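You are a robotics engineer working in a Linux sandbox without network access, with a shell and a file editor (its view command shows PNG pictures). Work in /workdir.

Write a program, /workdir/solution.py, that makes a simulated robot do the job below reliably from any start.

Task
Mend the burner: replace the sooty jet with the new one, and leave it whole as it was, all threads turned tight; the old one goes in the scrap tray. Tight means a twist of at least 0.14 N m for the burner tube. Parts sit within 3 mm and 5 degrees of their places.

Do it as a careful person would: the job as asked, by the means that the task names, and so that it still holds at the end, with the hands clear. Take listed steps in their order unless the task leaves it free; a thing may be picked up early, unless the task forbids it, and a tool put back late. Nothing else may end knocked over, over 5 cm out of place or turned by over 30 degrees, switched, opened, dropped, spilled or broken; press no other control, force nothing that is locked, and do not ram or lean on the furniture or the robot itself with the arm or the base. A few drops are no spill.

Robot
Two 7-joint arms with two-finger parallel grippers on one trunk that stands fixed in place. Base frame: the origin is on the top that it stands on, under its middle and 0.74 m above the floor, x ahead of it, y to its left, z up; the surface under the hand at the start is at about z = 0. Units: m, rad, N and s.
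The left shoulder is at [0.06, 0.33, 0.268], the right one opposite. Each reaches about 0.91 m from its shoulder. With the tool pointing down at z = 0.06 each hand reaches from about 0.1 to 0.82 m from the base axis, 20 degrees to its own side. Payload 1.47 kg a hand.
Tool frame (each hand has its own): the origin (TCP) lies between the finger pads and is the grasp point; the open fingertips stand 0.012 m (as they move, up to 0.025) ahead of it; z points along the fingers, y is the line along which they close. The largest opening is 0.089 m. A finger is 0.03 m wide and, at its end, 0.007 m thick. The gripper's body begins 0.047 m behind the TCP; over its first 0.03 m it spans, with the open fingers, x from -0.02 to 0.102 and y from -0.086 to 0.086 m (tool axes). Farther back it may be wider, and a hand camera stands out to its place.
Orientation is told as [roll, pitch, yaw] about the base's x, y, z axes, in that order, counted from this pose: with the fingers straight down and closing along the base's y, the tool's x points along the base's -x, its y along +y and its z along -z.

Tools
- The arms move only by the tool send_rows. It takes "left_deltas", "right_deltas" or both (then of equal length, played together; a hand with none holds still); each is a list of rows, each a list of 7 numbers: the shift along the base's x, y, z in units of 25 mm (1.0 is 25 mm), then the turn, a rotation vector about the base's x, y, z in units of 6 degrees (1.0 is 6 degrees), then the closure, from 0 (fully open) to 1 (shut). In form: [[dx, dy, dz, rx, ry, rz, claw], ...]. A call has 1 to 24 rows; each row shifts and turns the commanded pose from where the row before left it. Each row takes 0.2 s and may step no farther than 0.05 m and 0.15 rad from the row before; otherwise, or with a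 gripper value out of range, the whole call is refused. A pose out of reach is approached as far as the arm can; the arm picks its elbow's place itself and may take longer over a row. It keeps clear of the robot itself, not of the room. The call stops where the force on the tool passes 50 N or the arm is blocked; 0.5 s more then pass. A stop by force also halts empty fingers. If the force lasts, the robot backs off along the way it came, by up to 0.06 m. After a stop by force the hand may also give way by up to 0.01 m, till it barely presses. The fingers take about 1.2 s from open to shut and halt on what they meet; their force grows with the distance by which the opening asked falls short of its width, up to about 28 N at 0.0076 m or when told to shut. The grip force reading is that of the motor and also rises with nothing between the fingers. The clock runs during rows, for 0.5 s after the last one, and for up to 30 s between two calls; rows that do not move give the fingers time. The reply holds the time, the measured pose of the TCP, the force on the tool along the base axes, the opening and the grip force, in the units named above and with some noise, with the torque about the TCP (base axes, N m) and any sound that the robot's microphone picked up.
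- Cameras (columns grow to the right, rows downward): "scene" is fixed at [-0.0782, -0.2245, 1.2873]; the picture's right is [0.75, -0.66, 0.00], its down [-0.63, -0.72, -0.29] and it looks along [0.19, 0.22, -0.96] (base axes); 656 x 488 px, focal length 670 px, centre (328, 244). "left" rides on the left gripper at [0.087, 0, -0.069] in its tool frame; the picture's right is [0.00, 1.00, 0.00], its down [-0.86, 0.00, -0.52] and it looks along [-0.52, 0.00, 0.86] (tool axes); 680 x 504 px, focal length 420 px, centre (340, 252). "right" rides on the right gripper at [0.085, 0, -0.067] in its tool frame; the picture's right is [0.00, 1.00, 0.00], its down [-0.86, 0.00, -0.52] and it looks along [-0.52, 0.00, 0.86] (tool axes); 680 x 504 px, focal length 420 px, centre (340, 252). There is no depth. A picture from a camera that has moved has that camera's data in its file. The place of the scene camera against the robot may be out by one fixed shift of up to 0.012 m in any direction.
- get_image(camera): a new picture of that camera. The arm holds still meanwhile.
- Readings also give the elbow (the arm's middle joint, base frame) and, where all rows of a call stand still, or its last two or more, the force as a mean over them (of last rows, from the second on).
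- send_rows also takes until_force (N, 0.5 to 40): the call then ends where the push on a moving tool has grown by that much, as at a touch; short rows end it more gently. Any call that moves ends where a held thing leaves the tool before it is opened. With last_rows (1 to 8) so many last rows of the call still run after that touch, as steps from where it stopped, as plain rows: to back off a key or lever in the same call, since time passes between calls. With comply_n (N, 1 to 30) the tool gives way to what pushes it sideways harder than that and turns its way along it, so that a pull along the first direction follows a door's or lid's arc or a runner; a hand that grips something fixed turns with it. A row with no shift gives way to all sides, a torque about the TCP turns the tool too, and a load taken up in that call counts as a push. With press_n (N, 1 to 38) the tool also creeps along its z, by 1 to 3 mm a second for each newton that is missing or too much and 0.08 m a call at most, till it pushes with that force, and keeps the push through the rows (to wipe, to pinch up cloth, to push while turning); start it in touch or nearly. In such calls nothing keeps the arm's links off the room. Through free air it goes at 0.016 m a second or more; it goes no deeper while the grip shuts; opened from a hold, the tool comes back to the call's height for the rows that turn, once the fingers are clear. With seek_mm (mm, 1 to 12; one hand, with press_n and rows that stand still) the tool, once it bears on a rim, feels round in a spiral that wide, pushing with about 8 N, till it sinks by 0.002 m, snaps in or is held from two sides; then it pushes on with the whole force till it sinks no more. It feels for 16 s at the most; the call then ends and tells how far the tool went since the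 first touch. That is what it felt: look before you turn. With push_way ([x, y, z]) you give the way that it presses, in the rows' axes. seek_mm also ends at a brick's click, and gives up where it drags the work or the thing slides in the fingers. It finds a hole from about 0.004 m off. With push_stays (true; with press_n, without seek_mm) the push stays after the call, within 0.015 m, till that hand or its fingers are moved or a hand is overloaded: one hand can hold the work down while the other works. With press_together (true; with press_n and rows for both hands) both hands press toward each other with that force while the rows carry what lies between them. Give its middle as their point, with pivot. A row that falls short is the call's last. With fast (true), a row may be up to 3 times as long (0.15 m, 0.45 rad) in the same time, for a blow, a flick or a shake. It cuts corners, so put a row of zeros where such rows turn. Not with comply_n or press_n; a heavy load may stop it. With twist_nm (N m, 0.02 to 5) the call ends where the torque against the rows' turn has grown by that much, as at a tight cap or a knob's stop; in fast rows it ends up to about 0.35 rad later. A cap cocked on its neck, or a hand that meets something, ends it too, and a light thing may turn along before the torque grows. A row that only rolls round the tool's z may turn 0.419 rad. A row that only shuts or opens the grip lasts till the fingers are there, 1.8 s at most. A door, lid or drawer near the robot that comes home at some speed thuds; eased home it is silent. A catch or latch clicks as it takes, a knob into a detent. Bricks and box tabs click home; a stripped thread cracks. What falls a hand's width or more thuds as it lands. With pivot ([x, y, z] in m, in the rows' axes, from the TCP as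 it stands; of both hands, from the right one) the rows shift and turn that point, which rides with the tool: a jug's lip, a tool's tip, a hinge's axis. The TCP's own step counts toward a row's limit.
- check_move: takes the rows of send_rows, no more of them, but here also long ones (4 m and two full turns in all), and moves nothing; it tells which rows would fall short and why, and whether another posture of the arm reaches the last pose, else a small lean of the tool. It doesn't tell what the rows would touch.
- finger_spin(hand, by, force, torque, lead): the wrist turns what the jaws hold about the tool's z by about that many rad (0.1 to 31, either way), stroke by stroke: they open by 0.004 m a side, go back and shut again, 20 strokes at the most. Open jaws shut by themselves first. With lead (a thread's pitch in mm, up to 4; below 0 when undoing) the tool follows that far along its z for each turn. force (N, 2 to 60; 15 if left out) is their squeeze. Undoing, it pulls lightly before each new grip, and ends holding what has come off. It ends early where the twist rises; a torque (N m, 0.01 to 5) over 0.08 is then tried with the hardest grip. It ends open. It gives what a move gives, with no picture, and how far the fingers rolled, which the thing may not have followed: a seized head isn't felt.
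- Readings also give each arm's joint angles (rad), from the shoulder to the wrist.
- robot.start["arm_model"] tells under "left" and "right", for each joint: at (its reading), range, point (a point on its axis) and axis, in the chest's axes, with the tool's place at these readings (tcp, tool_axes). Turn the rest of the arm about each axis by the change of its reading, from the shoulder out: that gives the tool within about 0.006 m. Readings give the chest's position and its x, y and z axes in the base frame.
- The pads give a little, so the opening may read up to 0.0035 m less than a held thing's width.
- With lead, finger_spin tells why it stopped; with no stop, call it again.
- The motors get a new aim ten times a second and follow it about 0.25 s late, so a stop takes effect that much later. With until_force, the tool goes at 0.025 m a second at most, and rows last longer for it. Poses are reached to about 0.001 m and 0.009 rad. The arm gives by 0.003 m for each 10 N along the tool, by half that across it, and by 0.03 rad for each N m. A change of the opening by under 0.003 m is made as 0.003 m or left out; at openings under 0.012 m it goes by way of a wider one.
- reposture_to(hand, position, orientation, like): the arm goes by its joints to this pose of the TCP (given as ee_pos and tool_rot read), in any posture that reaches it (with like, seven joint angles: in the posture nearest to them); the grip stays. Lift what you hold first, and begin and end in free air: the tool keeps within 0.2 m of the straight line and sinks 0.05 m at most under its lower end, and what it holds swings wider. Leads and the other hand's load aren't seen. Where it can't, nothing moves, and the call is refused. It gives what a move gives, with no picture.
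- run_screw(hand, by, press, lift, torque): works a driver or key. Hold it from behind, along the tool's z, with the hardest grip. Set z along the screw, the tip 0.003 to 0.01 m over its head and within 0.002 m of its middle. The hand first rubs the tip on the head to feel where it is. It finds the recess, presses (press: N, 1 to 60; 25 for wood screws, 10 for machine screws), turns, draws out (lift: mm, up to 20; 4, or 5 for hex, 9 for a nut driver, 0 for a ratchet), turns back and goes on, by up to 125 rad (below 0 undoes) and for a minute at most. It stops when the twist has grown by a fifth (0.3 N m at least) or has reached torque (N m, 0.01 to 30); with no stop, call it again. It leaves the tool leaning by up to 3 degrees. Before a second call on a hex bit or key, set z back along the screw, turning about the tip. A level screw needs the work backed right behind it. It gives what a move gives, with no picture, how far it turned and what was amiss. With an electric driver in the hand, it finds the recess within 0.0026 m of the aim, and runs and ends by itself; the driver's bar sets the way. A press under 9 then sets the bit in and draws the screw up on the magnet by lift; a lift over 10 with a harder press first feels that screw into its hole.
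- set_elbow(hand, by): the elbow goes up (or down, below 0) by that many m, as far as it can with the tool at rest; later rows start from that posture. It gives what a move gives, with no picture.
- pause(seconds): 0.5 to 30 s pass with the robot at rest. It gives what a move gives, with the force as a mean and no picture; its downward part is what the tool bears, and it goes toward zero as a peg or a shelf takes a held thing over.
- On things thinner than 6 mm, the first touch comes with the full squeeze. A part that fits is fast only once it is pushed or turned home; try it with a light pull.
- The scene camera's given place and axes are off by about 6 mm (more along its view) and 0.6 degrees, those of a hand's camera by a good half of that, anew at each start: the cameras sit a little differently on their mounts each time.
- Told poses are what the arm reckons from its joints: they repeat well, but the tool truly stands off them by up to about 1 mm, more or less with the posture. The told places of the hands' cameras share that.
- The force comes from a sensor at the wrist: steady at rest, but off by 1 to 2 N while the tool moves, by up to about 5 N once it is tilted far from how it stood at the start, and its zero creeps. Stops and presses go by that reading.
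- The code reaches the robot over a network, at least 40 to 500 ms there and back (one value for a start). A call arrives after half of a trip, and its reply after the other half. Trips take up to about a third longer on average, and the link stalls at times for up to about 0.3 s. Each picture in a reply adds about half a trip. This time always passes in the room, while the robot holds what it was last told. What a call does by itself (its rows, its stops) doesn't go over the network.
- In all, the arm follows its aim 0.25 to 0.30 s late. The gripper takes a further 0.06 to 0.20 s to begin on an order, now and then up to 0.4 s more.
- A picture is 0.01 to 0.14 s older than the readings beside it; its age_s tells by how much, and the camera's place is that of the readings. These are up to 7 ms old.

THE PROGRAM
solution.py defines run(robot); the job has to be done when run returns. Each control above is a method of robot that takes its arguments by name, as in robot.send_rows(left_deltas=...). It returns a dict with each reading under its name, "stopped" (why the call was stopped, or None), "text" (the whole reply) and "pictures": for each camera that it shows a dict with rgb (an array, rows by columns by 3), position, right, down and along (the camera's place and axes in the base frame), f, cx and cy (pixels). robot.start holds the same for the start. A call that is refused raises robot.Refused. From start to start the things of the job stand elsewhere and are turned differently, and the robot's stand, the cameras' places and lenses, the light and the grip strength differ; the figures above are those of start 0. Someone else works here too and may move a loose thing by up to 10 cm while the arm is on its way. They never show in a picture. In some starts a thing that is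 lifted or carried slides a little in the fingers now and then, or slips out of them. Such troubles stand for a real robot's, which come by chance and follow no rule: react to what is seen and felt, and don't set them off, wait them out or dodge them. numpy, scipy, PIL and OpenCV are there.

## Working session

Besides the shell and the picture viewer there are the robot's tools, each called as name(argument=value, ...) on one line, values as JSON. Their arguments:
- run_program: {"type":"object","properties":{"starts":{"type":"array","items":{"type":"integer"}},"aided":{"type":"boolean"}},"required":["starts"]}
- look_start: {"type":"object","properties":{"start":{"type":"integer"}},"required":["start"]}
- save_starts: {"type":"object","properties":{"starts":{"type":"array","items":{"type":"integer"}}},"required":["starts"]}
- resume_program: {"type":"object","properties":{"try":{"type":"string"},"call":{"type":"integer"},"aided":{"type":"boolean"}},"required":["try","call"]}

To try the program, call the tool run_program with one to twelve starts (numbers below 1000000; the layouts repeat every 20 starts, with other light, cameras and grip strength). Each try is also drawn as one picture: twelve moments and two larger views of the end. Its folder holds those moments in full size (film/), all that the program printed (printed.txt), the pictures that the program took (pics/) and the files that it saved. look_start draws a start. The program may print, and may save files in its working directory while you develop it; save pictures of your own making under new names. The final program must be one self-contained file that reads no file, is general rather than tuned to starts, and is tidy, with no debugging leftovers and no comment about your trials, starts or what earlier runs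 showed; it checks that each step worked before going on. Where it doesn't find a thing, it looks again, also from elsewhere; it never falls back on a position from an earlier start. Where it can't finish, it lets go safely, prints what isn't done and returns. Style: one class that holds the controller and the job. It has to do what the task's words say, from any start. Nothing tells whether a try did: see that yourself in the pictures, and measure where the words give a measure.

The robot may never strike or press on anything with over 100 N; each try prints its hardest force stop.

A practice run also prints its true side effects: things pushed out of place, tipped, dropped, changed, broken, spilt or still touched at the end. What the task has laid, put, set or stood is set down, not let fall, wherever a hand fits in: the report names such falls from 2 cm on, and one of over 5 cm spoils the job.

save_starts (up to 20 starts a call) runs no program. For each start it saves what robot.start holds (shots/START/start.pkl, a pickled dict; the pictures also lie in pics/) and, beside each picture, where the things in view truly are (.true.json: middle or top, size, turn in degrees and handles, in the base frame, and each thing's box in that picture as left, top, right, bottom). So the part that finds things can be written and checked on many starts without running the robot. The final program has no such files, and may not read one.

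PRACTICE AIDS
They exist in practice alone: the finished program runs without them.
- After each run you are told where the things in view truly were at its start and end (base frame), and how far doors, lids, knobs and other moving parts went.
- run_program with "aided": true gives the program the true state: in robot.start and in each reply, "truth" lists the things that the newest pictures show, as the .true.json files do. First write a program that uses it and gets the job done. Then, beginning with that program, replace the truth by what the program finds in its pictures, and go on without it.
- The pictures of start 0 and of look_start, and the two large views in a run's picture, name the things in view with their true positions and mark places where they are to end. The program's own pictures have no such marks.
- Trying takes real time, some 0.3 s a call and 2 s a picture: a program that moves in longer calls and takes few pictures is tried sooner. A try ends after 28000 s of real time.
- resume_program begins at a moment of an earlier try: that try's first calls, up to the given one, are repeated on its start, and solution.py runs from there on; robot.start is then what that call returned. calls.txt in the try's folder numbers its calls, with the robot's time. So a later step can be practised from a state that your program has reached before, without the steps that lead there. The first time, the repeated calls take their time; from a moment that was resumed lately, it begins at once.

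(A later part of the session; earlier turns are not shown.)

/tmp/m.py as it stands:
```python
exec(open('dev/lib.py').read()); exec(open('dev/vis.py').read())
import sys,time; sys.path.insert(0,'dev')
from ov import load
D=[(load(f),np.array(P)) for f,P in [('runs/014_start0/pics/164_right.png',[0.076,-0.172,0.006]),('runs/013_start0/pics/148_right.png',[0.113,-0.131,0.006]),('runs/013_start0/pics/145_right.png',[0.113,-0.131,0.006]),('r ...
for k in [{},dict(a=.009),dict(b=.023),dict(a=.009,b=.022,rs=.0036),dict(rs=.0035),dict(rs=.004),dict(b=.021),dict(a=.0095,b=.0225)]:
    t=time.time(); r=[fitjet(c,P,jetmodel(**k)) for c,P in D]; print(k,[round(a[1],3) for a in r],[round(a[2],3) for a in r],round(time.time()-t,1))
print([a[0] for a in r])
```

```bash
cd /workdir; sed -n 1,480p src/e_job.py
```

```text
# ---------------------------------------------------------------------------------------------
# The robot and its job

# Poses from which the right hand's camera looks over the table, above everything on it.
SURVEY = [(0.30, -0.22, 0.33, -30, 20), (0.30, 0.02, 0.33, -20, 20), (0.26, 0.25, 0.33, -40, 20),
          (0.18, 0.17, 0.33, -110, 20), (0.22, -0.06, 0.33, -110, 20), (0.52, -0.14, 0.33, 180, 15),
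          (0.50, 0.03, 0.33, -170, 18), (0.46, 0.19, 0.33, -160, 20)]
PARKED = {"left": (0.25, 0.58, 0.33, -127, 0), "right": (0.33, -0.36, 0.33, 180, 0)}
YAWS = range(0, 360, 30)
LEAST_QUALITY = {"burner": 0.45, "tray": 0.38, "shield": 0.33, "tube": 0.36, "old jet": 0.36, "new jet": 0.36}
TRAY_FLOOR = 0.003
TIGHT_TORQUE = 0.25
TRIES = 12


class Setback(Exception):
    """A step went wrong and may be tried again, once the parts named have been found anew."""

    def __init__(self, what, *parts):
        super().__init__(what)
        self.parts = parts


class BurnerRepair:
    """The right hand does the work and carries the camera; the left one holds the burner down."""

    def __init__(self, robot):
        self.robot, self.state = robot, robot.start
        self.aim, self.aim_axes = {}, {}
        self.opening = dict.fromkeys(SHOULDERS, FULL_OPENING)
        for hand in SHOULDERS:
            self.sync(hand)
        self.mount, self.grey = np.zeros(6), None
        self.heights = self.room = None
        self.parts = {}
        self.fitted = ["old jet", "tube", "shield"]
        self.held = self.holder = self.grip = self.unloaded = None
        self.vanes = None
        self.kept_free = np.zeros((0, 3))
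        self.setbacks, self.chance = 0, np.random.default_rng(0)

    # -- Moving ---------------------------------------------------------------------------------

    def sync(self, hand):
        """Take the measured pose of the hand as its commanded one."""
        self.aim[hand], self.aim_axes[hand] = self.measured(hand)

    def measured(self, hand):
        place = np.array(self.state[f"{hand}_ee_pos"])
        axes = Rotation.from_euler("xyz", self.state[f"{hand}_tool_rot"]).as_matrix() @ POINTING_DOWN
        roll = np.degrees(self.state[f"{hand}_joint angles"][6]) * (1 if hand == "left" else -1)
        about = neutral_yaw(hand, place) + roll
        yaw = about + wrap(bearing(axes[:, 1]) - 90 - about)
        return np.array([*place, yaw, np.degrees(np.arctan2(axes[2, 0], -axes[2, 2]))]), axes

    def row(self, hand, shift=(0, 0, 0), turn=(0, 0, 0)):
        return [*(np.array(shift) / 0.025).tolist(), *(np.array(turn) / 6).tolist(),
                float(1 - self.opening[hand] / FULL_OPENING)]

    def rows_along(self, hand, path):
        rows, place, axes = [], self.aim[hand][:3], self.aim_axes[hand]
        for pose in path:
            turn = Rotation.from_matrix(hand_axes(pose) @ axes.T).as_rotvec(degrees=True)
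            rows.append(self.row(hand, pose[:3] - place, turn))
            place, axes = pose[:3], hand_axes(pose)
        return rows

    def send(self, hand, rows, **options):
        """Play the rows and tell whether they all ran. Losing the held part is a setback."""
        self.state = self.robot.send_rows(**{f"{hand}_deltas": rows}, **options)
        if self.held and not self.grips(self.holder, self.held):
            self.sync(hand)
            lost, self.held = self.held, None
            self.parts[lost] = carried(self.aim[self.holder], self.grip)
            if lost in self.fitted:
                self.fitted.remove(lost)
            raise Setback(f"the {lost} slipped out of the fingers", lost)
        return not self.state["stopped"]

    def grips(self, hand, name):
        least, most = np.array(HANDLING[name]["widths"]) + JET_EXCESS * self.grip[3] / 90 * np.array([0.5, 1])
        return least < self.state[f"{hand}_opening"] < most and "left the tool" not in self.state["text"]

    def follow(self, hand, goals, step=0.04, **options):
        """Go straight from goal to goal, and tell whether the hand has arrived."""
        brisk = not options and not self.held and self.aim[hand][2] > 0.2 and min(goal[2] for goal in goals) > 0.2
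        path = interpolate([self.aim[hand], *goals], step, 15 if brisk else 7.5)
        for first in range(0, len(path), 24):
            part = path[first:first + 24]
            ran = self.send(hand, self.rows_along(hand, part), **({"fast": True} if brisk else options))
            self.aim[hand], self.aim_axes[hand] = part[-1], hand_axes(part[-1])
            gap = self.measured(hand)[0] - part[-1]
            if not ran or np.linalg.norm(gap[:3]) > 0.012 or np.abs(gap[3:]).max() > 6:
                self.sync(hand)
                return False
        return True

    def move(self, hand, *goals, step=0.04):
        """Go through free air from goal to goal, and make up for what the hand is off at the last."""
        if not self.follow(hand, goals, step):
            raise Setback(f"the {hand} hand did not get where it was sent")
        if np.linalg.norm((self.measured(hand)[0] - goals[-1])[:3]) > 0.0009:
            self.sync(hand)
            if goals[-1][2] < 0.22:
                self.follow(hand, goals[-1:])

    def feel(self, hand, goal, force=3.0, step=0.004):
        """Go gently toward the goal until something is touched; returns the distance left."""
        self.follow(hand, [goal], step, until_force=force)
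        return np.linalg.norm((goal - self.aim[hand])[:3])

    def roll(self, angle, rate=22.0, **options):
        """Turn the right hand about its own axis, anticlockwise as seen from above."""
        count = int(np.ceil(abs(angle) / rate))
        turn = -self.aim_axes["right"][:, 2] * angle / count
        ran = self.send("right", [self.row("right", turn=turn)] * count, **options)
        self.sync("right")
        return ran

    def press(self, force, seconds=1.0, **options):
        """Press straight down with the right hand, giving way sideways."""
        options = options or {"comply_n": 2}
        self.send("right", [self.row("right")] * round(seconds / 0.2), press_n=force, push_way=[0, 0, -1], **options)
        self.sync("right")

    def set_opening(self, hand, opening):
        self.opening[hand] = opening
        self.send(hand, [self.row(hand)])

    def release(self, hand, name):
        """Open the fingers just wide enough to clear the part."""
        self.held = None
        self.set_opening(hand, self.open_for(name))
        self.sync(hand)

    def open_for(self, name):
        return HANDLING[name]["opening"] + JET_EXCESS * self.grip[3] / 90

    # -- Keeping clear --------------------------------------------------------------------------

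    def gap(self, points, ignore=()):
        """How near the points come to anything that stands on the table."""
        cells = np.clip(np.round((points - ROOM_CORNER) / CELL).astype(int), 0, np.array(self.room.shape) - 1)
        fixed = self.room[tuple(cells.T)] + np.maximum(points[:, 2] - CELL * self.room.shape[2], 0)
        return min([fixed.min()] + [distance_to_part(points, name, pose) for name, pose in self.everything().items()
                                    if name not in ignore and name != self.held])

    def everything(self):
        return {**self.parts, **{name: seated(name, self.parts["burner"]) for name in self.fitted}}

    def clearance(self, path, opening, ignore=(), loaded=False, hand="right"):
        """How near a hand, and what it holds, comes to the table's things along the path."""
        shape = hand_points(opening)
        points = np.array([shape @ hand_axes(pose).T + pose[:3] for pose in path])
        over_table = points[:, shape[:, 2] < -0.02, 2].min()
        points = [points.reshape(-1, 3)]
        if loaded:
            points += [np.vstack(placed(self.held, carried(pose, self.grip))) for pose in path]
        wrists = np.vstack([wrist_middles(hand, pose) for pose in path])
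        return min(over_table, self.gap(np.vstack(points), ignore), self.gap(wrists) - WRIST_RADIUS)

    def route(self, hand, goal):
        """The lowest way up, across and down to the goal that is clear of everything."""
        start, loaded = self.aim[hand], self.holder == hand and self.held is not None
        opening = self.open_for(self.held) if loaded else max(self.opening[hand], 0.028)
        for height in np.arange(max(start[2], goal[2]), 0.40, 0.01):
            corners = [raised(start, height - start[2]), raised(goal, height - goal[2])]
            across = [corners[0], *interpolate(corners, 0.012, 8)]
            if height > 0.03 and (self.room is None or self.clearance(across, opening, (), loaded, hand) > 0.014):
                break
        else:
            corners = [raised(start, 0.40 - start[2]), raised(goal, 0.40 - goal[2])]
        return [*corners, goal]

    def travel(self, hand, goal):
        self.move(hand, *self.route(hand, unwound(hand, goal)))

    def in_reach(self, hand, corners):
        path = interpolate([self.aim[hand], *corners], 0.12, 40)[:24]
        return "every row is in reach" in self.robot.check_move(**{f"{hand}_deltas": self.rows_along(hand, path)})["text"]

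    def choose(self, hand, poses, openings, hover=0.0, ignore=(), costs=0.0, least=0.002):
        """The best of the poses that is clear, also from the hover height down, and in reach.

        After setbacks the ranking is shaken a little, so that other ways get their turn.
        """
        ranked = []
        for pose, opening, cost in zip(poses, *(np.broadcast_to(values, len(poses)) for values in (openings, costs))):
            pose = unwound(hand, pose)
            twist = abs(pose[3] - neutral_yaw(hand, pose))
            room = self.clearance([raised(pose, up) for up in (0, 0.02, 0.05, 0.1)], opening, ignore, hand=hand)
            if twist < 168 and room > least:
                cost += abs(pose[3] - self.aim[hand][3]) + 4 * max(twist - 130, 0)
                cost += 20000 * max(0.015 - room, 0) + 10000 * crowding(pose) + 40 * self.setbacks * self.chance.random()
                ranked.append((cost, pose))
        for _, pose in sorted(ranked, key=lambda entry: entry[0])[:40]:
            if self.in_reach(hand, [*self.route(hand, raised(pose, hover)), pose]):
                return pose
        return None

    def free_spots(self, radius):
        """Bare places near the burner with room for a thing of this radius, clear of the later steps."""
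        ground = GROUND[::3, ::3].reshape(-1, 3)
        taken = [GROUND[self.heights > 0], self.kept_free] + [
            np.vstack([*placed(name, pose), pose[:3]]) for name, pose in self.everything().items() if name != self.held]
        room = cKDTree(np.vstack(taken)[:, :2]).query(ground[:, :2])[0] - radius
        ground, room = ground[room > 0.012, :2], room[room > 0.012]
        right, left, pole, burner = (np.linalg.norm(ground - place[:2], axis=1) for place in (
            SHOULDERS["right"], SHOULDERS["left"], np.zeros(2), self.parts["burner"]))
        cost = burner + 4 * np.maximum([0.03 - room, 0.27 - right, right - 0.6, 0.27 - left, 0.17 - pole], 0).sum(0)
        spots = []
        for spot in ground[np.argsort(cost)]:
            if all(apart(spot, other) > 0.04 for other in spots):
                spots.append(np.append(spot, 0.0))
            if len(spots) == 10:
                break
        return spots

    # -- Looking --------------------------------------------------------------------------------

    def look(self):
        """A picture from the right hand, its fingers masked."""
        pose, axes = self.measured("right")
        view = make_view(self.robot.get_image(camera="right")["pictures"]["right"], self.mount, (pose[:3], axes))
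        view["load"] = placed(self.held, carried(pose, self.grip)) if self.held and self.holder == "right" else []
        fingers = finger_pieces(self.state["right_opening"], margin=0.0005 if self.held else 0.002)
        return blocked(view, [piece @ axes.T + pose[:3] for piece in fingers])

    def unhidden(self, views, name, place):
        """The views without what hides the named part: the held one and those nearer the camera."""
        others = [(other, pose) for other, pose in self.everything().items()
                  if other not in (*self.own(name), self.held, "tray") and apart(pose, place) > RADIUS[other]]
        return [blocked(view, view["load"] + [
            piece for other, pose in others for piece in placed(other, pose)
            if np.linalg.norm(pose[:3] - view["place"]) < np.linalg.norm(place[:3] - view["place"])]) for view in views]

    def look_over_table(self):
        poses = [unwound("right", pose) for pose in SURVEY]
        if abs(poses[-1][3] - self.aim["right"][3]) < abs(poses[0][3] - self.aim["right"][3]):
            poses.reverse()
        views = []
        for pose in poses:
            if not self.held or self.clearance([pose], FULL_OPENING, loaded=True) > 0.01:
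                self.travel("right", pose)
                views.append(self.look())
        return views

    def look_at(self, name, place, count=2):
        """Close pictures of a place, from different sides."""
        views, yaws = [], []
        near = 0.15 if "jet" in name else 0.22
        for _ in range(count):
            poses, costs = [], []
            for yaw, tilt, distance in itertools.product(YAWS, (10, 30), (near, near + 0.07, near + 0.15)):
                pose = aiming(place, distance, yaw, tilt)
                camera = pose[:3] + hand_axes(pose) @ CAMERA
                sight = place[:3] + np.linspace(0.25, 1, 20)[:, None] * (camera - place[:3])
                if (all(abs(wrap(yaw - other)) > 80 for other in yaws) and self.gap(sight, self.own(name)) > 0.004
                        and (not self.held or self.clearance([pose], FULL_OPENING, loaded=True) > 0.015)):
                    poses.append(pose)
                    costs.append(1500 * distance + 3 * tilt)
            pose = self.choose("right", poses, FULL_OPENING, costs=costs, least=0.012)
            if pose is not None:
                self.travel("right", pose)
                views.append(self.look())
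                yaws.append(pose[3])
        return views

    def own(self, name):
        return ("burner", *self.fitted) if name == "burner" or name in self.fitted else (name,)

    def confirm(self, name, views, span=0.008):
        """Check that a part still is about where it was, and note its exact pose."""
        name = self.own(name)[0]
        pose = self.parts[name]
        views = self.unhidden(views, name, pose)
        if name == "burner":
            pose, quality = match_burner(views, pose, self.fitted[-1] if self.fitted else None, span)
        else:
            turns = (-10, 0, 10) if name == "tray" or lies(pose) else (0,)
            pose, quality = match(views, name, [pose + [0, 0, 0, turn, 0] for turn in turns], span)
        self.note("confirm", name, pose, quality, views)
        if quality < LEAST_QUALITY[name] * (0.7 if self.aim["right"][4] < -30 else 1):
            raise Setback(f"the {name} is not where it was", name)
        if name == "shield" and pose[4] == 90:
            pose[3] = vane_bearing(views, pose)
        self.parts[name] = pose

    def check_grip(self, view):
        """See how the held part sits in the fingers now."""
        pose = self.measured("right")[0]
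        axes = hand_axes(pose)
        slides = np.array([[x, 0, z] for x in np.arange(-0.010, 0.0101, 0.001) for z in np.arange(-0.003, 0.0161, 0.001)])
        pieces = placed(self.held, carried(pose, self.grip))
        _, unmoved = best_shift([view], pieces, slides[np.linalg.norm(slides, axis=1) < 0.0015] @ axes.T)
        shift, share = best_shift([view], pieces, slides @ axes.T)
        start = self.grip + ([shift @ axes[:, 0], shift @ axes[:, 2], 0, 0] if share > 1.15 * unmoved else 0)
        grip, quality = fit([view], lambda values: placed(self.held, carried(pose, values)), start, [5e-4, 5e-4, 1, 0])
        self.note("grip", self.held, carried(pose, grip), quality, [view], before=carried(pose, self.grip))
        if quality > 0.25:
            self.grip = grip

    def height_in_seat(self, name, views):
        """How far above its seat in the burner the pictures show a part; infinite if it is not there."""
        pose = seated(name, self.parts["burner"])
        views = self.unhidden(views, "burner", pose)
        shift, _ = best_shift(views, placed(name, pose), np.arange(-0.003, 0.012, 0.0005)[:, None] * UP)
        found, quality = fit(views, lambda values: placed(name, values), pose + [*shift, 0, 0],
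                             [0.0005, 0.0005, 0.002, 0, 0], (3, 2))
        self.note("seat", name, found, quality, views)
        return found[2] - pose[2] if quality > LEAST_QUALITY[name] else np.inf

    def find(self, name):
        """Search for a part that is not where it was thought to be."""
        if name in self.fitted:
            self.fitted.remove(name)
            self.parts[name] = seated(name, self.parts["burner"])
        last = self.parts.pop(name, None) if name in SEAT else self.parts[name]
        on_top = len(self.fitted) == PARTS_BENEATH.get(name)
        if on_top and last is not None and apart(last, self.parts["burner"]) < 0.06 and self.find_on_burner(name):
            return
        for _ in range(3):
            if any(self.recognise(name, rough) for rough in self.likely_poses(name, self.look_over_table())):
                return
        if on_top and self.find_on_burner(name):
            return
        if name not in SEAT:
            self.parts[name] = last
        raise Setback(f"the {name} was not found", name)

    def find_on_burner(self, name):
        """Whether a part has fallen into its seat, or has come to rest on the burner."""
        self.parts[name] = raised(seated(name, self.parts["burner"]), 0.01)
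        views = self.look_at(name, self.parts[name])
        del self.parts[name]
        burner, quality = match_burner(views, self.parts["burner"], name, 0.01)
        if quality > LEAST_QUALITY["burner"]:
            self.parts["burner"] = burner
        if self.height_in_seat(name, views) < (0.0025 if name == "shield" else 0.009):
            self.fitted.append(name)
            return True
        pose, quality = match(views, name, askew_poses(name, self.parts["burner"]), 0.005)
        self.note("askew", name, pose, quality, views)
        if quality > LEAST_QUALITY[name] + 0.1:
            self.parts[name] = foot_down(views, name, pose) if lies(pose) else pose
        return name in self.parts

    def recognise(self, name, rough):
        """Whether a close look shows the part near the rough pose; if so, its pose is noted."""
        self.parts[name] = rough
        views = self.unhidden(self.look_at(name, rough), name, rough)
        if name == "burner":
            pose, quality = match_burner(views, rough, self.fitted[-1] if self.fitted else None, 0.01)
        else:
            floor = TRAY_FLOOR if name != "tray" and self.in_tray(rough) else 0.0
            pose, quality = match(views, name, rest_poses(name, rough, floor), 0.008)
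        if name == "new jet":
            self.note("brass", name, pose, brass_share(views, self.grey, pose))
            quality *= brass_share(views, self.grey, pose) > 0.35
        self.note("find", name, pose, quality, views)
        if quality > LEAST_QUALITY[name]:
            self.parts[name] = foot_down(views, name, pose) if name in SEAT else pose
        elif name in SEAT:
            del self.parts[name]
        return quality > LEAST_QUALITY[name]

    def in_tray(self, pose):
        return "tray" in self.parts and np.abs((pose - self.parts["tray"])[:3] @ part_axes(self.parts["tray"])).max() < 0.038

    def coloured_places(self, name, views, height):
        radius = min(1.5 * RADIUS[name], 0.042)
        score = blob_map(views, [colour_mask(view, self.grey, name) for view in views], height, radius)
        if self.heights is not None:
            score *= self.heights < 0.06
        self.note("peaks", name, [(p, score[tuple(np.round((p - ROOM_CORNER)[:2] / CELL).astype(int))]) for p in peaks(score, 4, 0.1)])
        return peaks(score, 3, max(0.15, 0.7 * score.max()))

    def likely_poses(self, name, views):
        """Rough poses at which the part may be, the best first."""
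        if name == "new jet":
            return [rest_poses(name, place)[0] for place in self.coloured_places(name, views, 0.006)]
        if name == "burner":
            found = [match_burner(views, standing(name, place), self.fitted[-1] if self.fitted else None, 0.03)
                     for place in self.coloured_places(name, views, 0.04)]
        else:
            if name == "tray":
                starts = [(place, 0.0, 0.012) for place in self.coloured_places(name, views, 0.01)]
            else:
                starts = [(place, 0.0, HALF_LENGTH[name]) for place in self.new_things(views)]
                starts.append((self.parts["tray"], TRAY_FLOOR, 0.032))
            found = [match(self.unhidden(views, name, place), name, rest_poses(name, place, floor), span)
                     for place, floor, span in starts]
        self.note("likely", name, found)
        return [pose for pose, _ in sorted(found, key=lambda entry: -entry[1])[:3]]

    def new_things(self, views):
        """Places where something unknown stands on what was bare table."""
        new = (carve_heights(views, self.grey) > 0) & ~ndimage.binary_dilation(self.heights > 0)
        new &= ~footprints(self.everything())
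        labels, count = ndimage.label(ndimage.binary_dilation(new, iterations=2))
        islands = [GROUND[new & (labels == label)] for label in range(1, count + 1)]
        return [island.mean(0) for island in sorted(islands, key=len, reverse=True)[:6]]

    # -- Handling -------------------------------------------------------------------------------

    def pick(self, name, ways, hand="right", least=0.002):
        """Grip a part in the best of the ways (see grasp_pose); False if none of them is possible."""
        part, hover = self.everything()[name], HANDLING[name]["depth"] + 0.022
        grasp = self.choose(hand, [grasp_pose(name, part, *way) for way in ways],
                            [opening_for(name, part, way[0]) for way in ways], hover, self.own(name),
                            costs=4.0 * lies(part) * np.arange(len(ways)), least=least)
        if grasp is None:
            return False
        self.opening[hand] = opening_for(name, part, grasp[3])
        self.travel(hand, raised(grasp, hover))
        if hand == "right":
            self.confirm(name, [self.look()])
            now = self.everything()[name]
            turn = wrap(now[3] - part[3]) if lies(part) else 0.0
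            offset = Rotation.from_euler("z", turn, degrees=True).apply(grasp[:3] - part[:3])
            grasp = np.array([*(now[:3] + offset), grasp[3] + turn, grasp[4]])
            part = now
        self.close_on(name, part, grasp, hand)
        return True

    def close_on(self, name, part, grasp, hand="right"):
        """Go down round a part and shut the fingers on it."""
        self.move(hand, raised(grasp, HANDLING[name]["depth"] + 0.008))
        left = self.feel(hand, grasp, step=0.005)
        if left > 0.003:
            raise Setback(f"the fingers met something on the way down to the {name}", self.own(name)[0])
        if left > 0:
            self.move(hand, raised(self.aim[hand], 0.001))
        self.unloaded = self.state[f"{hand}_wrist_force"][2]
        self.set_opening(hand, 0.0)
        self.grip = grip_of(name, self.measured(hand)[0], part)
        if not self.grips(hand, name):
            self.release(hand, name)
            raise Setback(f"the fingers missed the {name}", self.own(name)[0])
        self.held, self.holder = name, hand

    def set_down(self, placements):
        """Set the held part down in the best of the (spot, yaw, tilt) ways, and let go of it."""
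        name, hand = self.held, self.holder
        poses = [self.resting(*placement) for placement in placements]
        goal = self.choose(hand, poses, self.open_for(name), 0.025, costs=8.0 * np.arange(len(poses)))
        if goal is None:
            raise Setback(f"there is no room to set the {name} down")
        self.travel(hand, raised(goal, 0.025))
        if self.feel(hand, raised(goal, -0.006), force=2.5, step=0.003) == 0:
            raise Setback(f"the {name} did not meet the table")
        self.parts[name] = carried(self.aim[hand], self.grip)
        self.parts[name] = min(rest_poses(name, self.parts[name]),
                               key=lambda pose: -part_axes(pose)[:, 2] @ part_axes(self.parts[name])[:, 2])
        self.release(hand, name)
        self.move(hand, raised(self.aim[hand], HANDLING[name]["depth"] + 0.022))
        if hand == "right":
            self.confirm(name, [self.look()], span=0.014)

    def resting(self, spot, yaw, tilt):
        """The hand's pose in which the held part, or else a fingertip, just touches the table at the spot."""
        pose = holding(self.grip, spot, yaw, tilt)
        tips = np.vstack(finger_pieces(2 * RADIUS[self.held])) @ hand_axes(pose).T + pose[:3]
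        return raised(pose, -np.vstack([*placed(self.held, carried(pose, self.grip)), tips])[:, 2].min())

    def take_to_stand(self, name):
        """Grip a part such that the right hand can hold it upright, first laying it anew if need be."""
        for _ in range(4):
            heading, pitch = self.parts[name][3:]
            if not self.held and pitch > -45:
                self.pick(name, [(yaw, 0) for yaw in YAWS] if pitch > 45 else [(heading, 45), (heading, 55)])
            if self.held and self.holder == "right" and 38 < self.grip[2] < 110:
                return
            self.lay_anew(name)
        raise Setback(f"the {name} cannot be taken", name)

    def ways_to_lift(self, name):
        """The ways to grip a loose part if it need not be stood up, the best first."""
```

```bash
cd /workdir; sed -n 481,960p src/e_job.py
```

```text
        part = self.parts[name]
        if lies(part):
            tilts = (0, -15, 15, 30)
            along = [(part[3] + turn, tilt, shift) for shift in (0, 0.01, -0.01) for tilt in tilts for turn in (0, 180)]
            return along + [(part[3] + turn, tilt) for tilt in tilts for turn in (90, -90) if "jet" in name]
        return [(yaw, tilt) for tilt in (0, 15, -15) for yaw in YAWS]

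    def lay_anew(self, name):
        """Lay a part where, and pointing as, the slanted right hand can take it."""
        pitch = self.parts[name][4]
        ways = self.ways_to_lift(name) if pitch > -45 else [(yaw, -30) for yaw in YAWS]
        if not self.held and not self.pick(name, ways, least=-0.006):
            self.park("right")
            if not self.pick(name, ways, "left", least=-0.006):
                raise Setback(f"neither hand gets at the {name}", name)
        hand, tilt = self.holder, min(wrap(self.grip[2] - 90 * (pitch > 45), 180), 55)
        placements = []
        for spot in self.free_spots(HALF_LENGTH[name] + 0.025):
            for yaw in YAWS:
                part = carried(self.resting(spot, yaw, tilt), self.grip)
                part = min(rest_poses(name, part), key=lambda pose: -part_axes(pose)[:, 2] @ part_axes(part)[:, 2])
                grasp = unwound("right", grasp_pose(name, part, part[3], 45 if pitch < 45 else 0))
                if (self.clearance([grasp], HANDLING[name]["opening"]) > 0.012
                        and abs(grasp[3] - neutral_yaw("right", grasp)) < 110):
                    placements.append((spot, yaw, tilt))
        self.set_down(placements)
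        if hand == "left":
            self.park("left")
            self.confirm(name, self.look_at(name, self.parts[name], 1), span=0.014)

    def stand_aside(self):
        """Stand the held part on a free spot near the burner, turning it as little as may be."""
        yaws = self.aim["right"][3] + np.array([0, 25, -25, 50, -50, 90, -90, 135, -135, 180])
        spots = self.free_spots(RADIUS[self.held])
        self.set_down([(spot, yaw, self.grip[2] - 90) for spot in spots for yaw in yaws])

    def clear_away(self, name):
        """See to it that a part that has come off the burner is out of the way."""
        if not self.held and distance_to_part(self.kept_free, name, self.parts[name]) < 0.003:
            self.take_to_stand(name)
        if self.held:
            self.stand_aside()

    def let_go(self):
        """Lower the held part until it rests on something, and open the hand."""
        hand, name = self.holder, self.held
        lowest = np.vstack(placed(name, carried(self.aim[hand], self.grip)))[:, 2].min()
        self.feel(hand, raised(self.aim[hand], -lowest - 0.002))
        if name not in self.fitted:
            self.parts[name] = carried(self.aim[hand], self.grip)
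        self.release(hand, name)
        self.move(hand, raised(self.aim[hand], HANDLING[name]["depth"] + 0.022))

    def withdraw_left(self):
        """Open the left hand, back it off along its fingers and park it."""
        if self.held and self.holder == "left":
            self.let_go()
        if self.aim["left"][4] < -35:
            self.set_opening("left", FULL_OPENING)
            self.sync("left")
            back = max(0.15 - self.aim["left"][2], 0) / -self.aim_axes["left"][2, 2]
            self.move("left", self.aim["left"] - [*(back * self.aim_axes["left"][:, 2]), 0, 0])
        if apart(self.aim["left"], PARKED["left"]) > 0.02:
            self.park("left")

    def take_from_above(self, name):
        """Grip a standing shield or tube with an upright hand, standing it up first if it has fallen."""
        while not self.held or abs(self.grip[2] - 90) > 15:
            if self.held:
                self.stand_aside()
            self.take_to_stand(name)

    def line_up(self, yaws, hover):
        """Hold the part upright over its seat in the burner; returns the hand's pose at the seat."""
        name = self.held

        def seat(yaw):
            return holding(self.grip, seated(name, self.parts["burner"]), yaw, self.grip[2] - 90)

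        goal = self.choose("right", [seat(yaw) for yaw in yaws], HANDLING[name]["opening"], hover,
                           self.own("burner"), least=-0.005)
        if goal is None:
            raise Setback(f"the {name} cannot be brought over the burner")
        self.travel("right", raised(goal, hover))
        view, before = self.look(), self.parts["burner"]
        self.check_grip(view)
        view["load"] = placed(name, carried(self.aim["right"], self.grip))
        self.confirm("burner", [view])
        if abs(goal[4]) > 20 and apart(before, self.parts["burner"]) < 0.003:
            self.parts["burner"] = before
        self.move("right", raised(seat(goal[3]), hover))
        return seat(goal[3])

    def regroup(self):
        """Bring the right hand to an easy pose beside the burner, from which other ways are open."""
        place = self.parts["burner"][:3] + [-0.03, -0.1, 0.24]
        self.travel("right", np.array([*place, neutral_yaw("right", place), 0]))

    def park(self, hand):
        self.travel(hand, np.array(PARKED[hand], float))

    # -- The steps of the job -------------------------------------------------------------------

    def survey(self):
        """Find the burner, true up the camera, map the table, and find the tray and the new jet."""
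        self.room = self.heights = None
        self.opening["right"] = FULL_OPENING
        for hand in SHOULDERS:
            self.move(hand, raised(self.aim[hand], max(0.34 - self.aim[hand][2], 0)))
        self.park("left")
        views = self.look_over_table()
        self.grey, mount = table_colour(views), mount_from_fingertips(views)
        for view in views:
            correct_view(view, mount)
        found = [calibrate(views, place, mount) for place in self.coloured_places("burner", views, 0.04)]
        burner, mount, quality = max(found, key=lambda entry: entry[2], default=(None, None, 0))
        self.note("survey", "burner", burner, quality, views)
        if quality < LEAST_QUALITY["burner"]:
            raise Setback("the burner was not found")
        self.parts = {"burner": burner}
        self.map_table(views, mount)
        close = self.look_at("burner", raised(burner, 0.05))
        views += close
        self.parts["burner"], mount, quality = calibrate(views, burner, mount)
        self.note("calibrated", "burner", self.parts["burner"], quality, views)
        if quality < LEAST_QUALITY["burner"]:
            raise Setback("the burner has moved")
        self.map_table(views, mount)
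        self.vanes = vane_bearing(close, seated("shield", self.parts["burner"]))
        for name in ("tray", "new jet"):
            poses = self.likely_poses(name, views)
            if not poses:
                raise Setback(f"the {name} was not found")
            self.parts[name] = poses[0]
        self.map_table(views, mount)

    def look_at_new_jet(self):
        if not self.recognise("new jet", self.parts["new jet"]):
            self.find("new jet")
        self.keep_room_free()

    def map_table(self, views, mount):
        """Work out how far each point over the table is from anything but the parts of the job."""
        self.mount = mount
        for view in views:
            correct_view(view, mount)
        self.heights = carve_heights(views, self.grey)
        self.heights[footprints(self.parts)] = 0
        add_robot_stand(self.heights)
        solid = self.heights[..., None] > CELL * np.arange(LEVELS + 12)
        solid[:, np.flatnonzero((self.heights == 0).any(0))[-1]:] = False
        self.room = np.where(solid, CELL / 2 - ndimage.distance_transform_edt(solid, CELL),
                             ndimage.distance_transform_edt(~solid, CELL) - CELL / 2)

    def keep_room_free(self):
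        """Note where the hands will have to be low later on, so that nothing is left there."""
        burner, jet, tray = (self.parts[name] for name in ("burner", "new jet", "tray"))
        inserting = [holding([-0.009, 0.022], seated("new jet", burner), yaw, -45) for yaw in (95, 115, 135)]
        hands = [(max(inserting, key=lambda pose: self.clearance([pose], 0.028, self.own("burner"))), 0.028),
                 (grasp_pose("new jet", jet, jet[3], 45), 0.028), (np.array([*tray[:2], 0.04, 90, 0]), 0.028),
                 (self.holding_down(85), FULL_OPENING)]
        points = np.vstack([hand_points(opening) @ hand_axes(pose).T + pose[:3] for pose, opening in hands])
        self.kept_free = np.vstack([points[points[:, 2] < 0.115], *placed("burner", burner)])

    def holding_down(self, side, short=0.0):
        """The left hand's pose round the burner's body, coming from that side, or this far short of it."""
        middle = self.parts["burner"][:3] + 0.008 * toward(side) + 0.002 * UP
        return unwound("left", holding([0.015, 0.017 + short], middle, side + 180, -42))

    def take_off_shield(self):
        if "shield" in self.fitted:
            if not self.pick("shield", [(yaw, 0) for yaw in YAWS]):
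                raise Setback("the hand does not get at the shield")
            self.fitted.remove("shield")
        self.clear_away("shield")

    def roll_range(self):
        """The least and greatest yaw between which the hand can turn over the tube."""
        grasp = grasp_pose("tube", seated("tube", self.parts["burner"]), 0, 0)
        yaws = neutral_yaw("right", grasp) + np.arange(-132, 133, 12)
        clear = [self.clearance([grasp + [0, 0, 0, yaw, 0]], HANDLING["tube"]["opening"], self.own("burner")) > 0.004
                 for yaw in yaws]
        labels, count = ndimage.label(clear)
        if not count:
            raise Setback("the hand does not get at the tube")
        return yaws[labels == np.bincount(labels)[1:].argmax() + 1][[0, -1]]

    def regrip_tube(self, yaw):
        """Take a new grip on the tube in the burner, at the start of a stroke."""
        self.release("right", "tube")
        self.roll(yaw - self.aim["right"][3])
        self.confirm("burner", [self.look()], span=0.004)
        self.move("right", grasp_pose("tube", seated("tube", self.parts["burner"]), yaw, 0))
        self.unloaded = self.state["right_wrist_force"][2]
        self.set_opening("right", 0.0)
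        self.held = "tube"

    def loosen(self, yaw):
        """Turn the tube anticlockwise to this yaw; where it is stiff, press hard enough to keep the burner still."""
        for _ in range(12):
            if self.aim["right"][3] > yaw - 3 or self.roll(yaw - self.aim["right"][3], press_n=10, comply_n=2, twist_nm=0.3):
                return
            self.roll(min(yaw + 5 - self.aim["right"][3], 25), rate=5, press_n=20, comply_n=2)

    def lifts_free(self):
        """Whether the tube comes up alone, by what the wrist bears more than with an empty hand."""
        start = self.aim["right"]
        self.follow("right", [raised(start, 0.006)], step=0.002)
        self.state = self.robot.pause(seconds=0.6)
        self.note("weight", None, None, self.unloaded - self.state["right_wrist_force"][2])
        if self.unloaded - self.state["right_wrist_force"][2] < 2.2:
            return True
        self.follow("right", [start], step=0.002)
        return False

    def take_off_tube(self):
        if "tube" in self.fitted:
            low, high = self.roll_range()
            if self.held:
                self.regrip_tube(low)
            elif not self.pick("tube", [(low, 0)]):
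                raise Setback("the hand does not get at the tube")
            for _ in range(int(2 * THREAD_TURN / (high - low + 1)) + 2):
                self.press(10)
                before = self.aim["right"]
                self.loosen(high)
                rise, turns = self.aim["right"][2] - before[2], (self.aim["right"][3] - before[3]) / 360
                self.press(1)
                if rise < 0.6 * THREAD_PITCH * turns and self.lifts_free():
                    break
                self.regrip_tube(low)
            else:
                raise Setback("the tube does not come off")
            self.move("right", raised(self.aim["right"], 0.008), step=0.004)
            self.grip = grip_of("tube", self.aim["right"], raised(seated("tube", self.parts["burner"]), 0.018))
            self.fitted.remove("tube")
        self.clear_away("tube")

    def plan_pull(self):
        """The side from which the left hand is to hold the burner, and the right hand's grip on the jet."""
        name = "old jet"

        def cost(side):
            room = self.clearance([self.holding_down(side)], FULL_OPENING, self.own(name), hand="left")
            return abs(side - 85) + 5000 * max(0.012 - room, 0) + 20 * self.setbacks * self.chance.random()

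        for side in sorted(range(55, 126, 10), key=cost):
            grasps = [grasp_pose(name, seated(name, self.parts["burner"]), side + turn, -12) for turn in (0, 15, 30)]
            if self.in_reach("left", [*self.route("left", self.holding_down(side, 0.16)), self.holding_down(side)]):
                grasp = self.choose("right", grasps, HANDLING[name]["opening"], 0.08, self.own(name), least=-0.005)
                if grasp is not None:
                    return side, grasp
        raise Setback("the hands do not get at the old jet")

    def pull_old_jet(self):
        """Draw the jet out of its socket while the left hand holds the burner down."""
        name = "old jet"
        side, grasp = self.plan_pull()
        self.opening.update(right=HANDLING[name]["opening"], left=FULL_OPENING)
        self.travel("right", raised(grasp, 0.08))
        self.travel("left", self.holding_down(side, 0.16))
        self.move("left", self.holding_down(side, 0.07))
        self.confirm("burner", [self.look()])
        self.move("left", self.holding_down(side, 0.045))
        if self.feel("left", self.holding_down(side), force=4, step=0.005) > 0.004:
            raise Setback("the left hand met something on its way to the burner", "burner")
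        self.set_opening("left", 0.0)
        if not 0.070 < self.state["left_opening"] < 0.083:
            raise Setback("the left hand missed the burner", "burner")
        self.move("right", raised(grasp, 0.04))
        self.confirm("burner", [self.look()], span=0.005)
        jet = seated(name, self.parts["burner"])
        self.close_on(name, jet, grasp_pose(name, jet, *grasp[3:]))
        self.move("right", raised(self.aim["right"], 0.03), step=0.004)
        self.fitted.remove(name)
        self.withdraw_left()

    def scrap_old_jet(self):
        name = "old jet"
        if name in self.fitted:
            if self.held:
                self.release("right", name)
            self.pull_old_jet()
        elif not self.held:
            if self.in_tray(self.parts[name]):
                return
            if not self.pick(name, self.ways_to_lift(name)):
                self.lay_anew(name)
                raise Setback("the old jet had to be laid anew")

        tray = self.parts["tray"]
        poses = [raised(self.resting(tray, yaw, tilt), TRAY_FLOOR) for tilt in (0, -12, -24) for yaw in YAWS]
        goal = self.choose("right", poses, self.open_for(name), 0.04, ("tray",), costs=[-3 * pose[4] for pose in poses])
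        if goal is None:
            raise Setback("the hand does not get at the tray")
        self.travel("right", raised(goal, 0.04))
        self.confirm("tray", [self.look()], span=0.012)
        goal[:2] += (self.parts["tray"] - tray)[:2]
        self.move("right", raised(goal, 0.02))
        self.feel("right", raised(goal, -0.005), force=2.5, step=0.003)
        self.release("right", name)
        self.move("right", raised(self.aim["right"], 0.06))
        self.parts[name], quality = match([self.look()], name, rest_poses(name, self.parts["tray"], TRAY_FLOOR), 0.03)
        self.note("in tray", name, self.parts[name], quality)
        if quality < LEAST_QUALITY[name] or not self.in_tray(self.parts[name]):
            raise Setback("the old jet is not seen in the tray", name)

    def start_new_jet(self):
        """Stand the new jet in the mouth of the socket."""
        name = "new jet"
        self.take_to_stand(name)
        seat = self.line_up(range(0, 360, 15), hover=0.026)
        self.feel("right", seat, step=0.002)
        self.press(7)
        if self.aim["right"][2] - seat[2] > 0.0075:
            self.press(8, seek_mm=4)
        self.press(1)
        if self.aim["right"][2] - seat[2] > 0.0085:
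            raise Setback("the new jet did not find its socket")
        self.release("right", name)
        self.move("right", raised(self.aim["right"], 0.04))
        del self.parts[name]
        self.fitted.append(name)

    def fit_new_jet(self):
        name = "new jet"
        if name not in self.fitted:
            self.start_new_jet()
        hover, opening = 0.045, HANDLING[name]["opening"]
        jet = seated(name, self.parts["burner"])
        grasp = self.choose("right", [grasp_pose(name, jet, yaw, 0) for yaw in YAWS], opening, hover, self.own(name))
        if grasp is None:
            raise Setback("the hand does not get at the new jet")
        self.travel("right", raised(grasp, hover))
        height = self.seen_height(name)
        if height > 0.011:
            raise Setback("the new jet does not stand in its socket", name)
        jet = raised(seated(name, self.parts["burner"]), height)
        self.close_on(name, jet, grasp_pose(name, jet, grasp[3], 0))
        for force in (18, 24, 30):
            self.press(force, 1.6)
            if "snap" in self.state["text"]:
                break
        self.press(1)
        self.release("right", name)
        self.move("right", raised(grasp, hover))
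        if self.seen_height(name) > 0.0045:
            raise Setback("the new jet is not home")

    def seen_height(self, name):
        """How far above its seat a picture from where the hand is shows a part."""
        view = self.look()
        self.confirm("burner", [view])
        return self.height_in_seat(name, [view])

    def screw_on_tube(self):
        low, high = self.roll_range()
        fresh = "tube" not in self.fitted
        if fresh:
            self.take_from_above("tube")
            seat = self.line_up([high, high - 60, high - 120], hover=0.050)
            self.move("right", raised(seat, 0.03))
            self.feel("right", seat, step=0.003)
            self.press(10)
            if self.aim["right"][2] - seat[2] > 0.008:
                self.press(10, seek_mm=4)
            del self.parts["tube"]
            self.fitted.append("tube")
        elif not self.held and not self.pick("tube", [(high, 0)]):
            raise Setback("the hand does not get at the tube")
        turned_on = 0.0
        self.press(10)
        while turned_on < 2 * THREAD_TURN:
            before, easy = self.aim["right"][3], THREAD_TURN - 110 - turned_on
            if before - low < 5:
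                self.press(1, 0.6)
                self.regrip_tube(high)
                self.press(10)
                continue
            angle, rate = (easy, 18) if easy > 20 else (110, 5)
            free = self.roll(-min(angle, before - low), rate, press_n=10, comply_n=2, twist_nm=0.08)
            if not free and self.tighten(low - 25):
                break
            turned_on += max(before - self.aim["right"][3], 20)
        else:
            raise Setback("the tube does not get tight")
        self.press(1)
        self.release("right", "tube")
        self.move("right", raised(self.aim["right"], 0.05))
        if self.seen_height("tube") > 0.0028 or fresh and turned_on < THREAD_TURN - 400:
            self.take_off_tube()
            raise Setback("the tube did not go home on its thread")

    def tighten(self, limit):
        """Turn on in small steps while reading the twist; tells whether the tube is tight."""
        torques = [0.0]
        while len(torques) < 14 and self.aim["right"][3] > limit:
            self.roll(-3, press_n=10, comply_n=2)
            torques.append(self.state["right_ft_torque"][2])
            if torques[-1] >= TIGHT_TORQUE and torques[-2] >= 0.15:
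                self.note("torques", torques)
                return True
        self.note("torques", torques)
        return len(torques) == 14 and min(torques[-4:]) >= 0.18

    def put_shield_back(self):
        name = "shield"
        if name in self.fitted:
            return
        self.take_from_above(name)
        yaw = self.aim["right"][3] + wrap(self.vanes - self.parts[name][3], 120)
        seat = self.line_up([yaw, yaw + 120, yaw - 120], hover=0.105)
        self.move("right", raised(seat, 0.098))
        self.feel("right", raised(seat, -0.004), step=0.005)
        self.press(4)
        if self.aim["right"][2] - seat[2] > 0.003:
            self.press(8, seek_mm=5)
        self.press(1)
        self.release("right", name)
        self.move("right", raised(self.aim["right"], 0.07))
        del self.parts[name]
        self.fitted.append(name)
        if self.seen_height(name) > 0.0025:
            raise Setback("the shield is not home", name)

    # -- The job --------------------------------------------------------------------------------

    def attempt(self, step):
        """Do a step; after a setback, find again what is missing and take the step up where it stands."""
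        missing = []
        for self.setbacks in range(TRIES):
            try:
                if self.setbacks:
                    self.withdraw_left()
                if self.setbacks and not missing and self.held not in self.fitted and self.parts:
                    self.regroup()
                while missing:
                    self.find(missing[-1])
                    missing.pop()
                step()
                return True
            except (Setback, self.robot.Refused) as setback:
                print(f"Setback: {setback}.")
                missing += [name for name in getattr(setback, "parts", ()) if name not in missing]
        return False

    def leave(self):
        """Put down what is still held, and take both hands away."""
        moves = [self.withdraw_left,
                 lambda: self.held and self.held not in self.fitted and self.stand_aside(),
                 lambda: self.held and self.let_go(),
                 lambda: self.move("right", raised(self.aim["right"], 0.33 - self.aim["right"][2]))]
        for move in moves:
            with contextlib.suppress(Setback, self.robot.Refused):
                move()

    def run(self):
        steps = [("look over the table", self.survey),
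                 ("see how the new jet lies", self.look_at_new_jet),
                 ("take the wind shield off", self.take_off_shield),
                 ("unscrew the burner tube", self.take_off_tube),
                 ("put the sooty jet in the scrap tray", self.scrap_old_jet),
                 ("fit the new jet", self.fit_new_jet),
                 ("screw the burner tube on tight", self.screw_on_tube),
                 ("put the wind shield back", self.put_shield_back)]
        while steps and self.attempt(steps[0][1]):
            steps.pop(0)
        self.leave()
        print("Not done: " + "; ".join(what for what, _ in steps) + "." if steps else "The burner is mended.")


def run(robot):
    BurnerRepair(robot).run()
```

```bash
cd /workdir; cat dev/hook.py dev/dry.py dev/off.py dev/m.py dev/b.sh; ls runs | tail -30
```

```text
# ---- development hook
import pickle, time, traceback
np.set_printoptions(suppress=True, precision=1, linewidth=200)
TN = {"shield": "wind shield", "tube": "burner tube", "old jet": "sooty jet", "new jet": "new jet", "burner": "bench burner", "tray": "scrap tray"}
class Tap:
    def __init__(s, r): s.r = r; s.start = r.start; s.Refused = r.Refused; s.truth = {}; s.log = []; s.pics = []; s.t = 0; s.n = 0; s.job = None
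    def __getattr__(s, n):
        def f(**k):
            o = getattr(s.r, n)(**k); s.t = o.get('time_s', s.t); s.n += 1
            for t in o.get('truth', []):
                if 'centre' in t: s.truth[t['name']] = t
            if n == 'get_image':
                c = dict(o['pictures']['right']); c['rgb'] = cv2.imencode('.png', c['rgb'])[1]; j = s.job
                s.pics.append(dict(cam=c, truth=o.get('truth', []), pos=j.measured('right')[0][:3], rot=j.measured('right')[1], opening=j.state['right_opening'], mount=j.mount.copy(), held=j.held, grip=j.grip, fitted=list(j.fitted), parts=dict(j.parts), t=s.t))
                s.say(f'pic {len(s.pics)-1}')
            elif n == 'check_move':
                if 'every row' not in o['text']: s.say('check: ' + o['text'][:150])
            else:
                h = 'left' if 'left_deltas' in k else 'right'; x = [l for l in o['text'].split('\n') if not l.startswith(('left_', 'right_', 'time_s', 'chest', 'right joints', 'left joints'))]
                s.say(f"{h[0]} n{len(k.get(h+'_deltas',[]))} {({a:b for a,b in k.items() if 'deltas' not in a and a!='push_way'}) or ''} p={np.array(o[h+'_ee_pos'])*1000} r={np.degrees(o[h+'_tool_rot'])} F={o[h+'_wrist_force']} Tz={o[h+'_ft_torque'][2]} op={o[h+'_opening']*1000:.1f} q7={np.degrees(o[h+'_joint angles'][6]):.0f} " + ' | '.join(x)[:160])
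            return o
        return f
    def say(s, x): s.log.append(f'{s.t:6.1f} {x}')
class Dev(BurnerRepair):
    def err(s, name, pose):
        t = s.robot.truth.get(TN[name])
        if t is None or pose is None: return ''
        return f"err {(pose[:3]-t['centre'])*1000} y{t['yaw']:.0f} t{t['tilt']}"
    def note(s, what, name=None, pose=None, q=0, views=None, before=None):
        K = [1e3,1e3,1e3,1,1]
        if what == 'torques': s.robot.say(f'# torques {name}'); return
        if what == 'ends': s.robot.say(f'# ends {name} ' + ' '.join(f'{p*K} {e:.2f};' for p, e in zip(pose, q))); return
        if what == 'peaks': s.robot.say(f'# peaks {name} ' + ' '.join(f'{np.round(p[:2]*1000)} {e:.2f};' for p, e in pose)); return
        if what == 'likely': s.robot.say(f'# likely {name} ' + ' '.join(f'{np.round(p*K)} {e:.2f};' for p, e in pose)); return
        s.robot.say(f"# {what} {name} {None if pose is None else pose*K} q={q:.2f} {s.err(name,pose)}" + ('' if before is None else f' BEFORE {s.err(name,before)}'))
    def attempt(s, step):
        global RESUME
        if RESUME:
            if step.__name__ != RESUME[1]: return True
            d = pickle.load(open(f'/workdir/runs/{RESUME[0]}/state_{RESUME[1]}.pkl', 'rb')); s.robot.n = d.pop('n'); s.__dict__.update(d); RESUME = None
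            if d['room'] is not None: s.room = d['room'].astype(float)
        s.robot.say(f'## {step.__name__} call {s.robot.n}')
        d = {k: v for k, v in s.__dict__.items() if k != 'robot'}; d['state'] = {k: v for k, v in s.state.items() if k != 'pictures'}
        if s.room is not None: d['room'] = s.room.astype(np.float16)
        pickle.dump({**d, 'n': s.robot.n}, open(f'state_{step.__name__}.pkl', 'wb'))
        if step.__name__ == STOP: raise KeyboardInterrupt
        def wrapped():
            try: return step()
            except Setback as e: s.robot.say(f'#! {e}'); raise
        return super().attempt(wrapped)
    def find(s, name, *a):
        try: return super().find(name, *a)
        except Setback as e: s.robot.say(f'#! {e}'); raise
STOP = RESUME = None
def run(robot):
    tap = Tap(robot); job = tap.job = Dev(tap)
    try: job.run()
    except KeyboardInterrupt: pass
    except Exception: print(traceback.format_exc()[-900:])
    print('t', tap.t)
    open('log.txt', 'w').write('\n'.join(tap.log) + '\n')
    pickle.dump(dict(pics=tap.pics, heights=job.heights, grey=job.grey, parts=job.parts, kept=job.kept_free), open('data.pkl', 'wb'))

# ---- dry planner
_match = match
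class Dry(BurnerRepair):
    def setup(s, src, robot=None):
        import copy
        s.__dict__.update(copy.deepcopy({k: v for k, v in src.items() if k != 'robot'})); s.robot = robot or s; s.real = robot; s.real_aim = copy.deepcopy((s.aim, s.aim_axes))
        s.out = []; s.state = dict(s.state); s.state['text'] = 'snap'; s.worst = {}; s.checks = 0; s.setbacks = 0; s.chance = np.random.default_rng(0); s.unloaded = 0
        return s
    class Refused(Exception): pass
    def note(s, *a, **k): pass
    def send(s, *a, **k): return True
    def sync(s, hand): pass
    def measured(s, hand): return s.aim[hand], s.aim_axes[hand]
    def grips(s, *a): return True
    def set_opening(s, hand, o): s.opening[hand] = o; s.state[hand + '_opening'] = 0.076
    def follow(s, hand, goals, *a, **k): s.aim[hand] = np.array(goals[-1]); s.aim_axes[hand] = hand_axes(goals[-1]); return True
    def feel(s, hand, goal, force=3., step=0): s.follow(hand, [raised(goal, 0.006 * (force == 2.5))]); return 0.001 * (force == 2.5)
    def press(s, *a, **k): pass
    def roll(s, angle, *a, **k): s.follow('right', [s.aim['right'] + [0, 0, 0, angle, 0]]); return k.get('twist_nm') != 0.08 or a[0] > 6
    def lifts_free(s): return True
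    def tighten(s, l): return True
    def look(s): return {}
    def confirm(s, *a, **k): pass
    def check_grip(s, v): pass
    def seen_height(s, n): return 0
    def find(s, n): raise KeyError(n)
    def in_reach(s, hand, corners):
        g = corners[-1]; s.checks += 1
        if s.real is None:
            fl = g[:3] - 0.247 * hand_axes(g)[:, 2]
            return crowding(g) < 0.012 and np.linalg.norm(fl - np.r_[SHOULDERS[hand], 0.268]) < 0.715
        keep = s.aim, s.aim_axes; s.aim, s.aim_axes = s.real_aim
        try:
            a = s.aim[hand]; path = interpolate([a, raised(a, max(0.3 - a[2], 0)), raised(g, max(0.3 - g[2], 0)), g], 0.12, 40)[:24]
            t = s.real.r.check_move(**{f'{hand}_deltas': s.rows_along(hand, path)})['text']; ok = 'every row is in reach' in t
            s.out.append(('check', hand, g, t)); return ok
        finally: s.aim, s.aim_axes = keep
    def choose(s, hand, poses, openings, hover=0., ignore=(), costs=0., least=0.002):
        import sys
        p = super().choose(hand, poses, openings, hover, ignore, costs, least); who = sys._getframe(1).f_code.co_name
        room = None if p is None else s.clearance([raised(p, u) for u in (0, .02, .05, .1)], np.min(openings), ignore, hand=hand)
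        s.out.append((who, hand, p, room)); return p
    def route(s, hand, goal):
        r = super().route(hand, goal)
        return r
    def go(s, steps=('take_off_shield', 'take_off_tube', 'scrap_old_jet', 'fit_new_jet', 'screw_on_tube', 'put_shield_back')):
        global match
        match = lambda views, name, guesses, span: (guesses[-1], 1.0)
        try:
            for n in steps:
                s.out.append(('step', n, None, None)); getattr(s, n)()
            return 'ok'
        except Setback as e: return f'FAIL {n}: {e}'
        finally: match = _match
    def brief(s):
        o = []
        for w, h, p, r in s.out:
            if w == 'step': o.append('|')
            elif w == 'check':
                if 'every row' not in r: o.append('x')
            elif p is None: o.append(f'{w[:4]}:None')
            else: o.append(f'{w[:4]}{"L" * (h == "left")}({p[0]*1e3:.0f},{p[1]*1e3:.0f},{p[3] - neutral_yaw(h, p):.0f},{p[4]:.0f}){r*1e3:.0f}')
        return ' '.join(o)
_run = run
def run(robot):
    global STOP
    STOP = 'take_off_shield'; tap = Tap(robot); job = tap.job = Dev(tap)
    try: job.run()
    except KeyboardInterrupt: pass
    open('log.txt', 'w').write('\n'.join(tap.log) + '\n')
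    pickle.dump(dict(pics=tap.pics, heights=job.heights, grey=job.grey, parts=job.parts, kept=job.kept_free), open('data.pkl', 'wb'))
    job.state = {k: v for k, v in job.state.items() if k != 'pictures'}
    d = Dry.__new__(Dry).setup(job.__dict__, tap); r = d.go(); print(r); open('dry.txt', 'w').write(r + '\n' + d.brief() + '\n'); pickle.dump(d.out, open('dry.pkl', 'wb'))
import sys,pickle,glob,time
exec(''.join(open(f).read() for f in sorted(glob.glob('/workdir/src/[a-e]_*.py'))+['/workdir/dev/hook.py','/workdir/dev/dry.py']))
def job(run,step='take_off_shield'):
    d=pickle.load(open(glob.glob(f'/workdir/runs/{run}*/state_{step}.pkl')[0],'rb')); d['room']=d['room'].astype(float); return Dry.__new__(Dry).setup(d)
if __name__=='__main__':
    for r in sys.argv[1:]:
        j=job(r); t=time.time(); print(r,j.go(),round(time.time()-t,1),j.brief())
from rv import *
import sys
ims=[]
for r in sys.argv[1:]:
    R=load(r); im=cv2.resize(np.ascontiguousarray(hmap(R['heights'])),None,fx=3,fy=3,interpolation=cv2.INTER_NEAREST)
    def px(p): return (int((200-(p[1]-ROOM_CORNER[1])/CELL-.5)*3),int((170-(p[0]-ROOM_CORNER[0])/CELL-.5)*3))
    for p in R['kept']: cv2.circle(im,px(p),0,(255,255,255),-1)
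    for n,p in R['parts'].items(): cv2.polylines(im,[cv2.convexHull(np.array([px(q) for q in np.vstack(placed(n,p))]))],True,(255,0,255),1)
    ims.append(im)
sheet(ims,min(len(ims),2),1)
#!/bin/bash
# build solution.py with the development hook; extra lines from $1
cd /workdir; cat src/[a-e]_*.py dev/hook.py > solution.py; echo "$1" >> solution.py; python -c "import ast;ast.parse(open('solution.py').read())"
030_start101
030_start102
030_start104
030_start106
030_start109
030_start110
030_start113
030_start118
031_start116
032_start103
032_start116
033_start116
034_start116
035_start116
036_start116
037_start102
037_start104
037_start118
038_start102
039_start104
040_start120
040_start121
040_start122
040_start123
040_start124
040_start125
040_start126
040_start127
040_start128
040_start138
```

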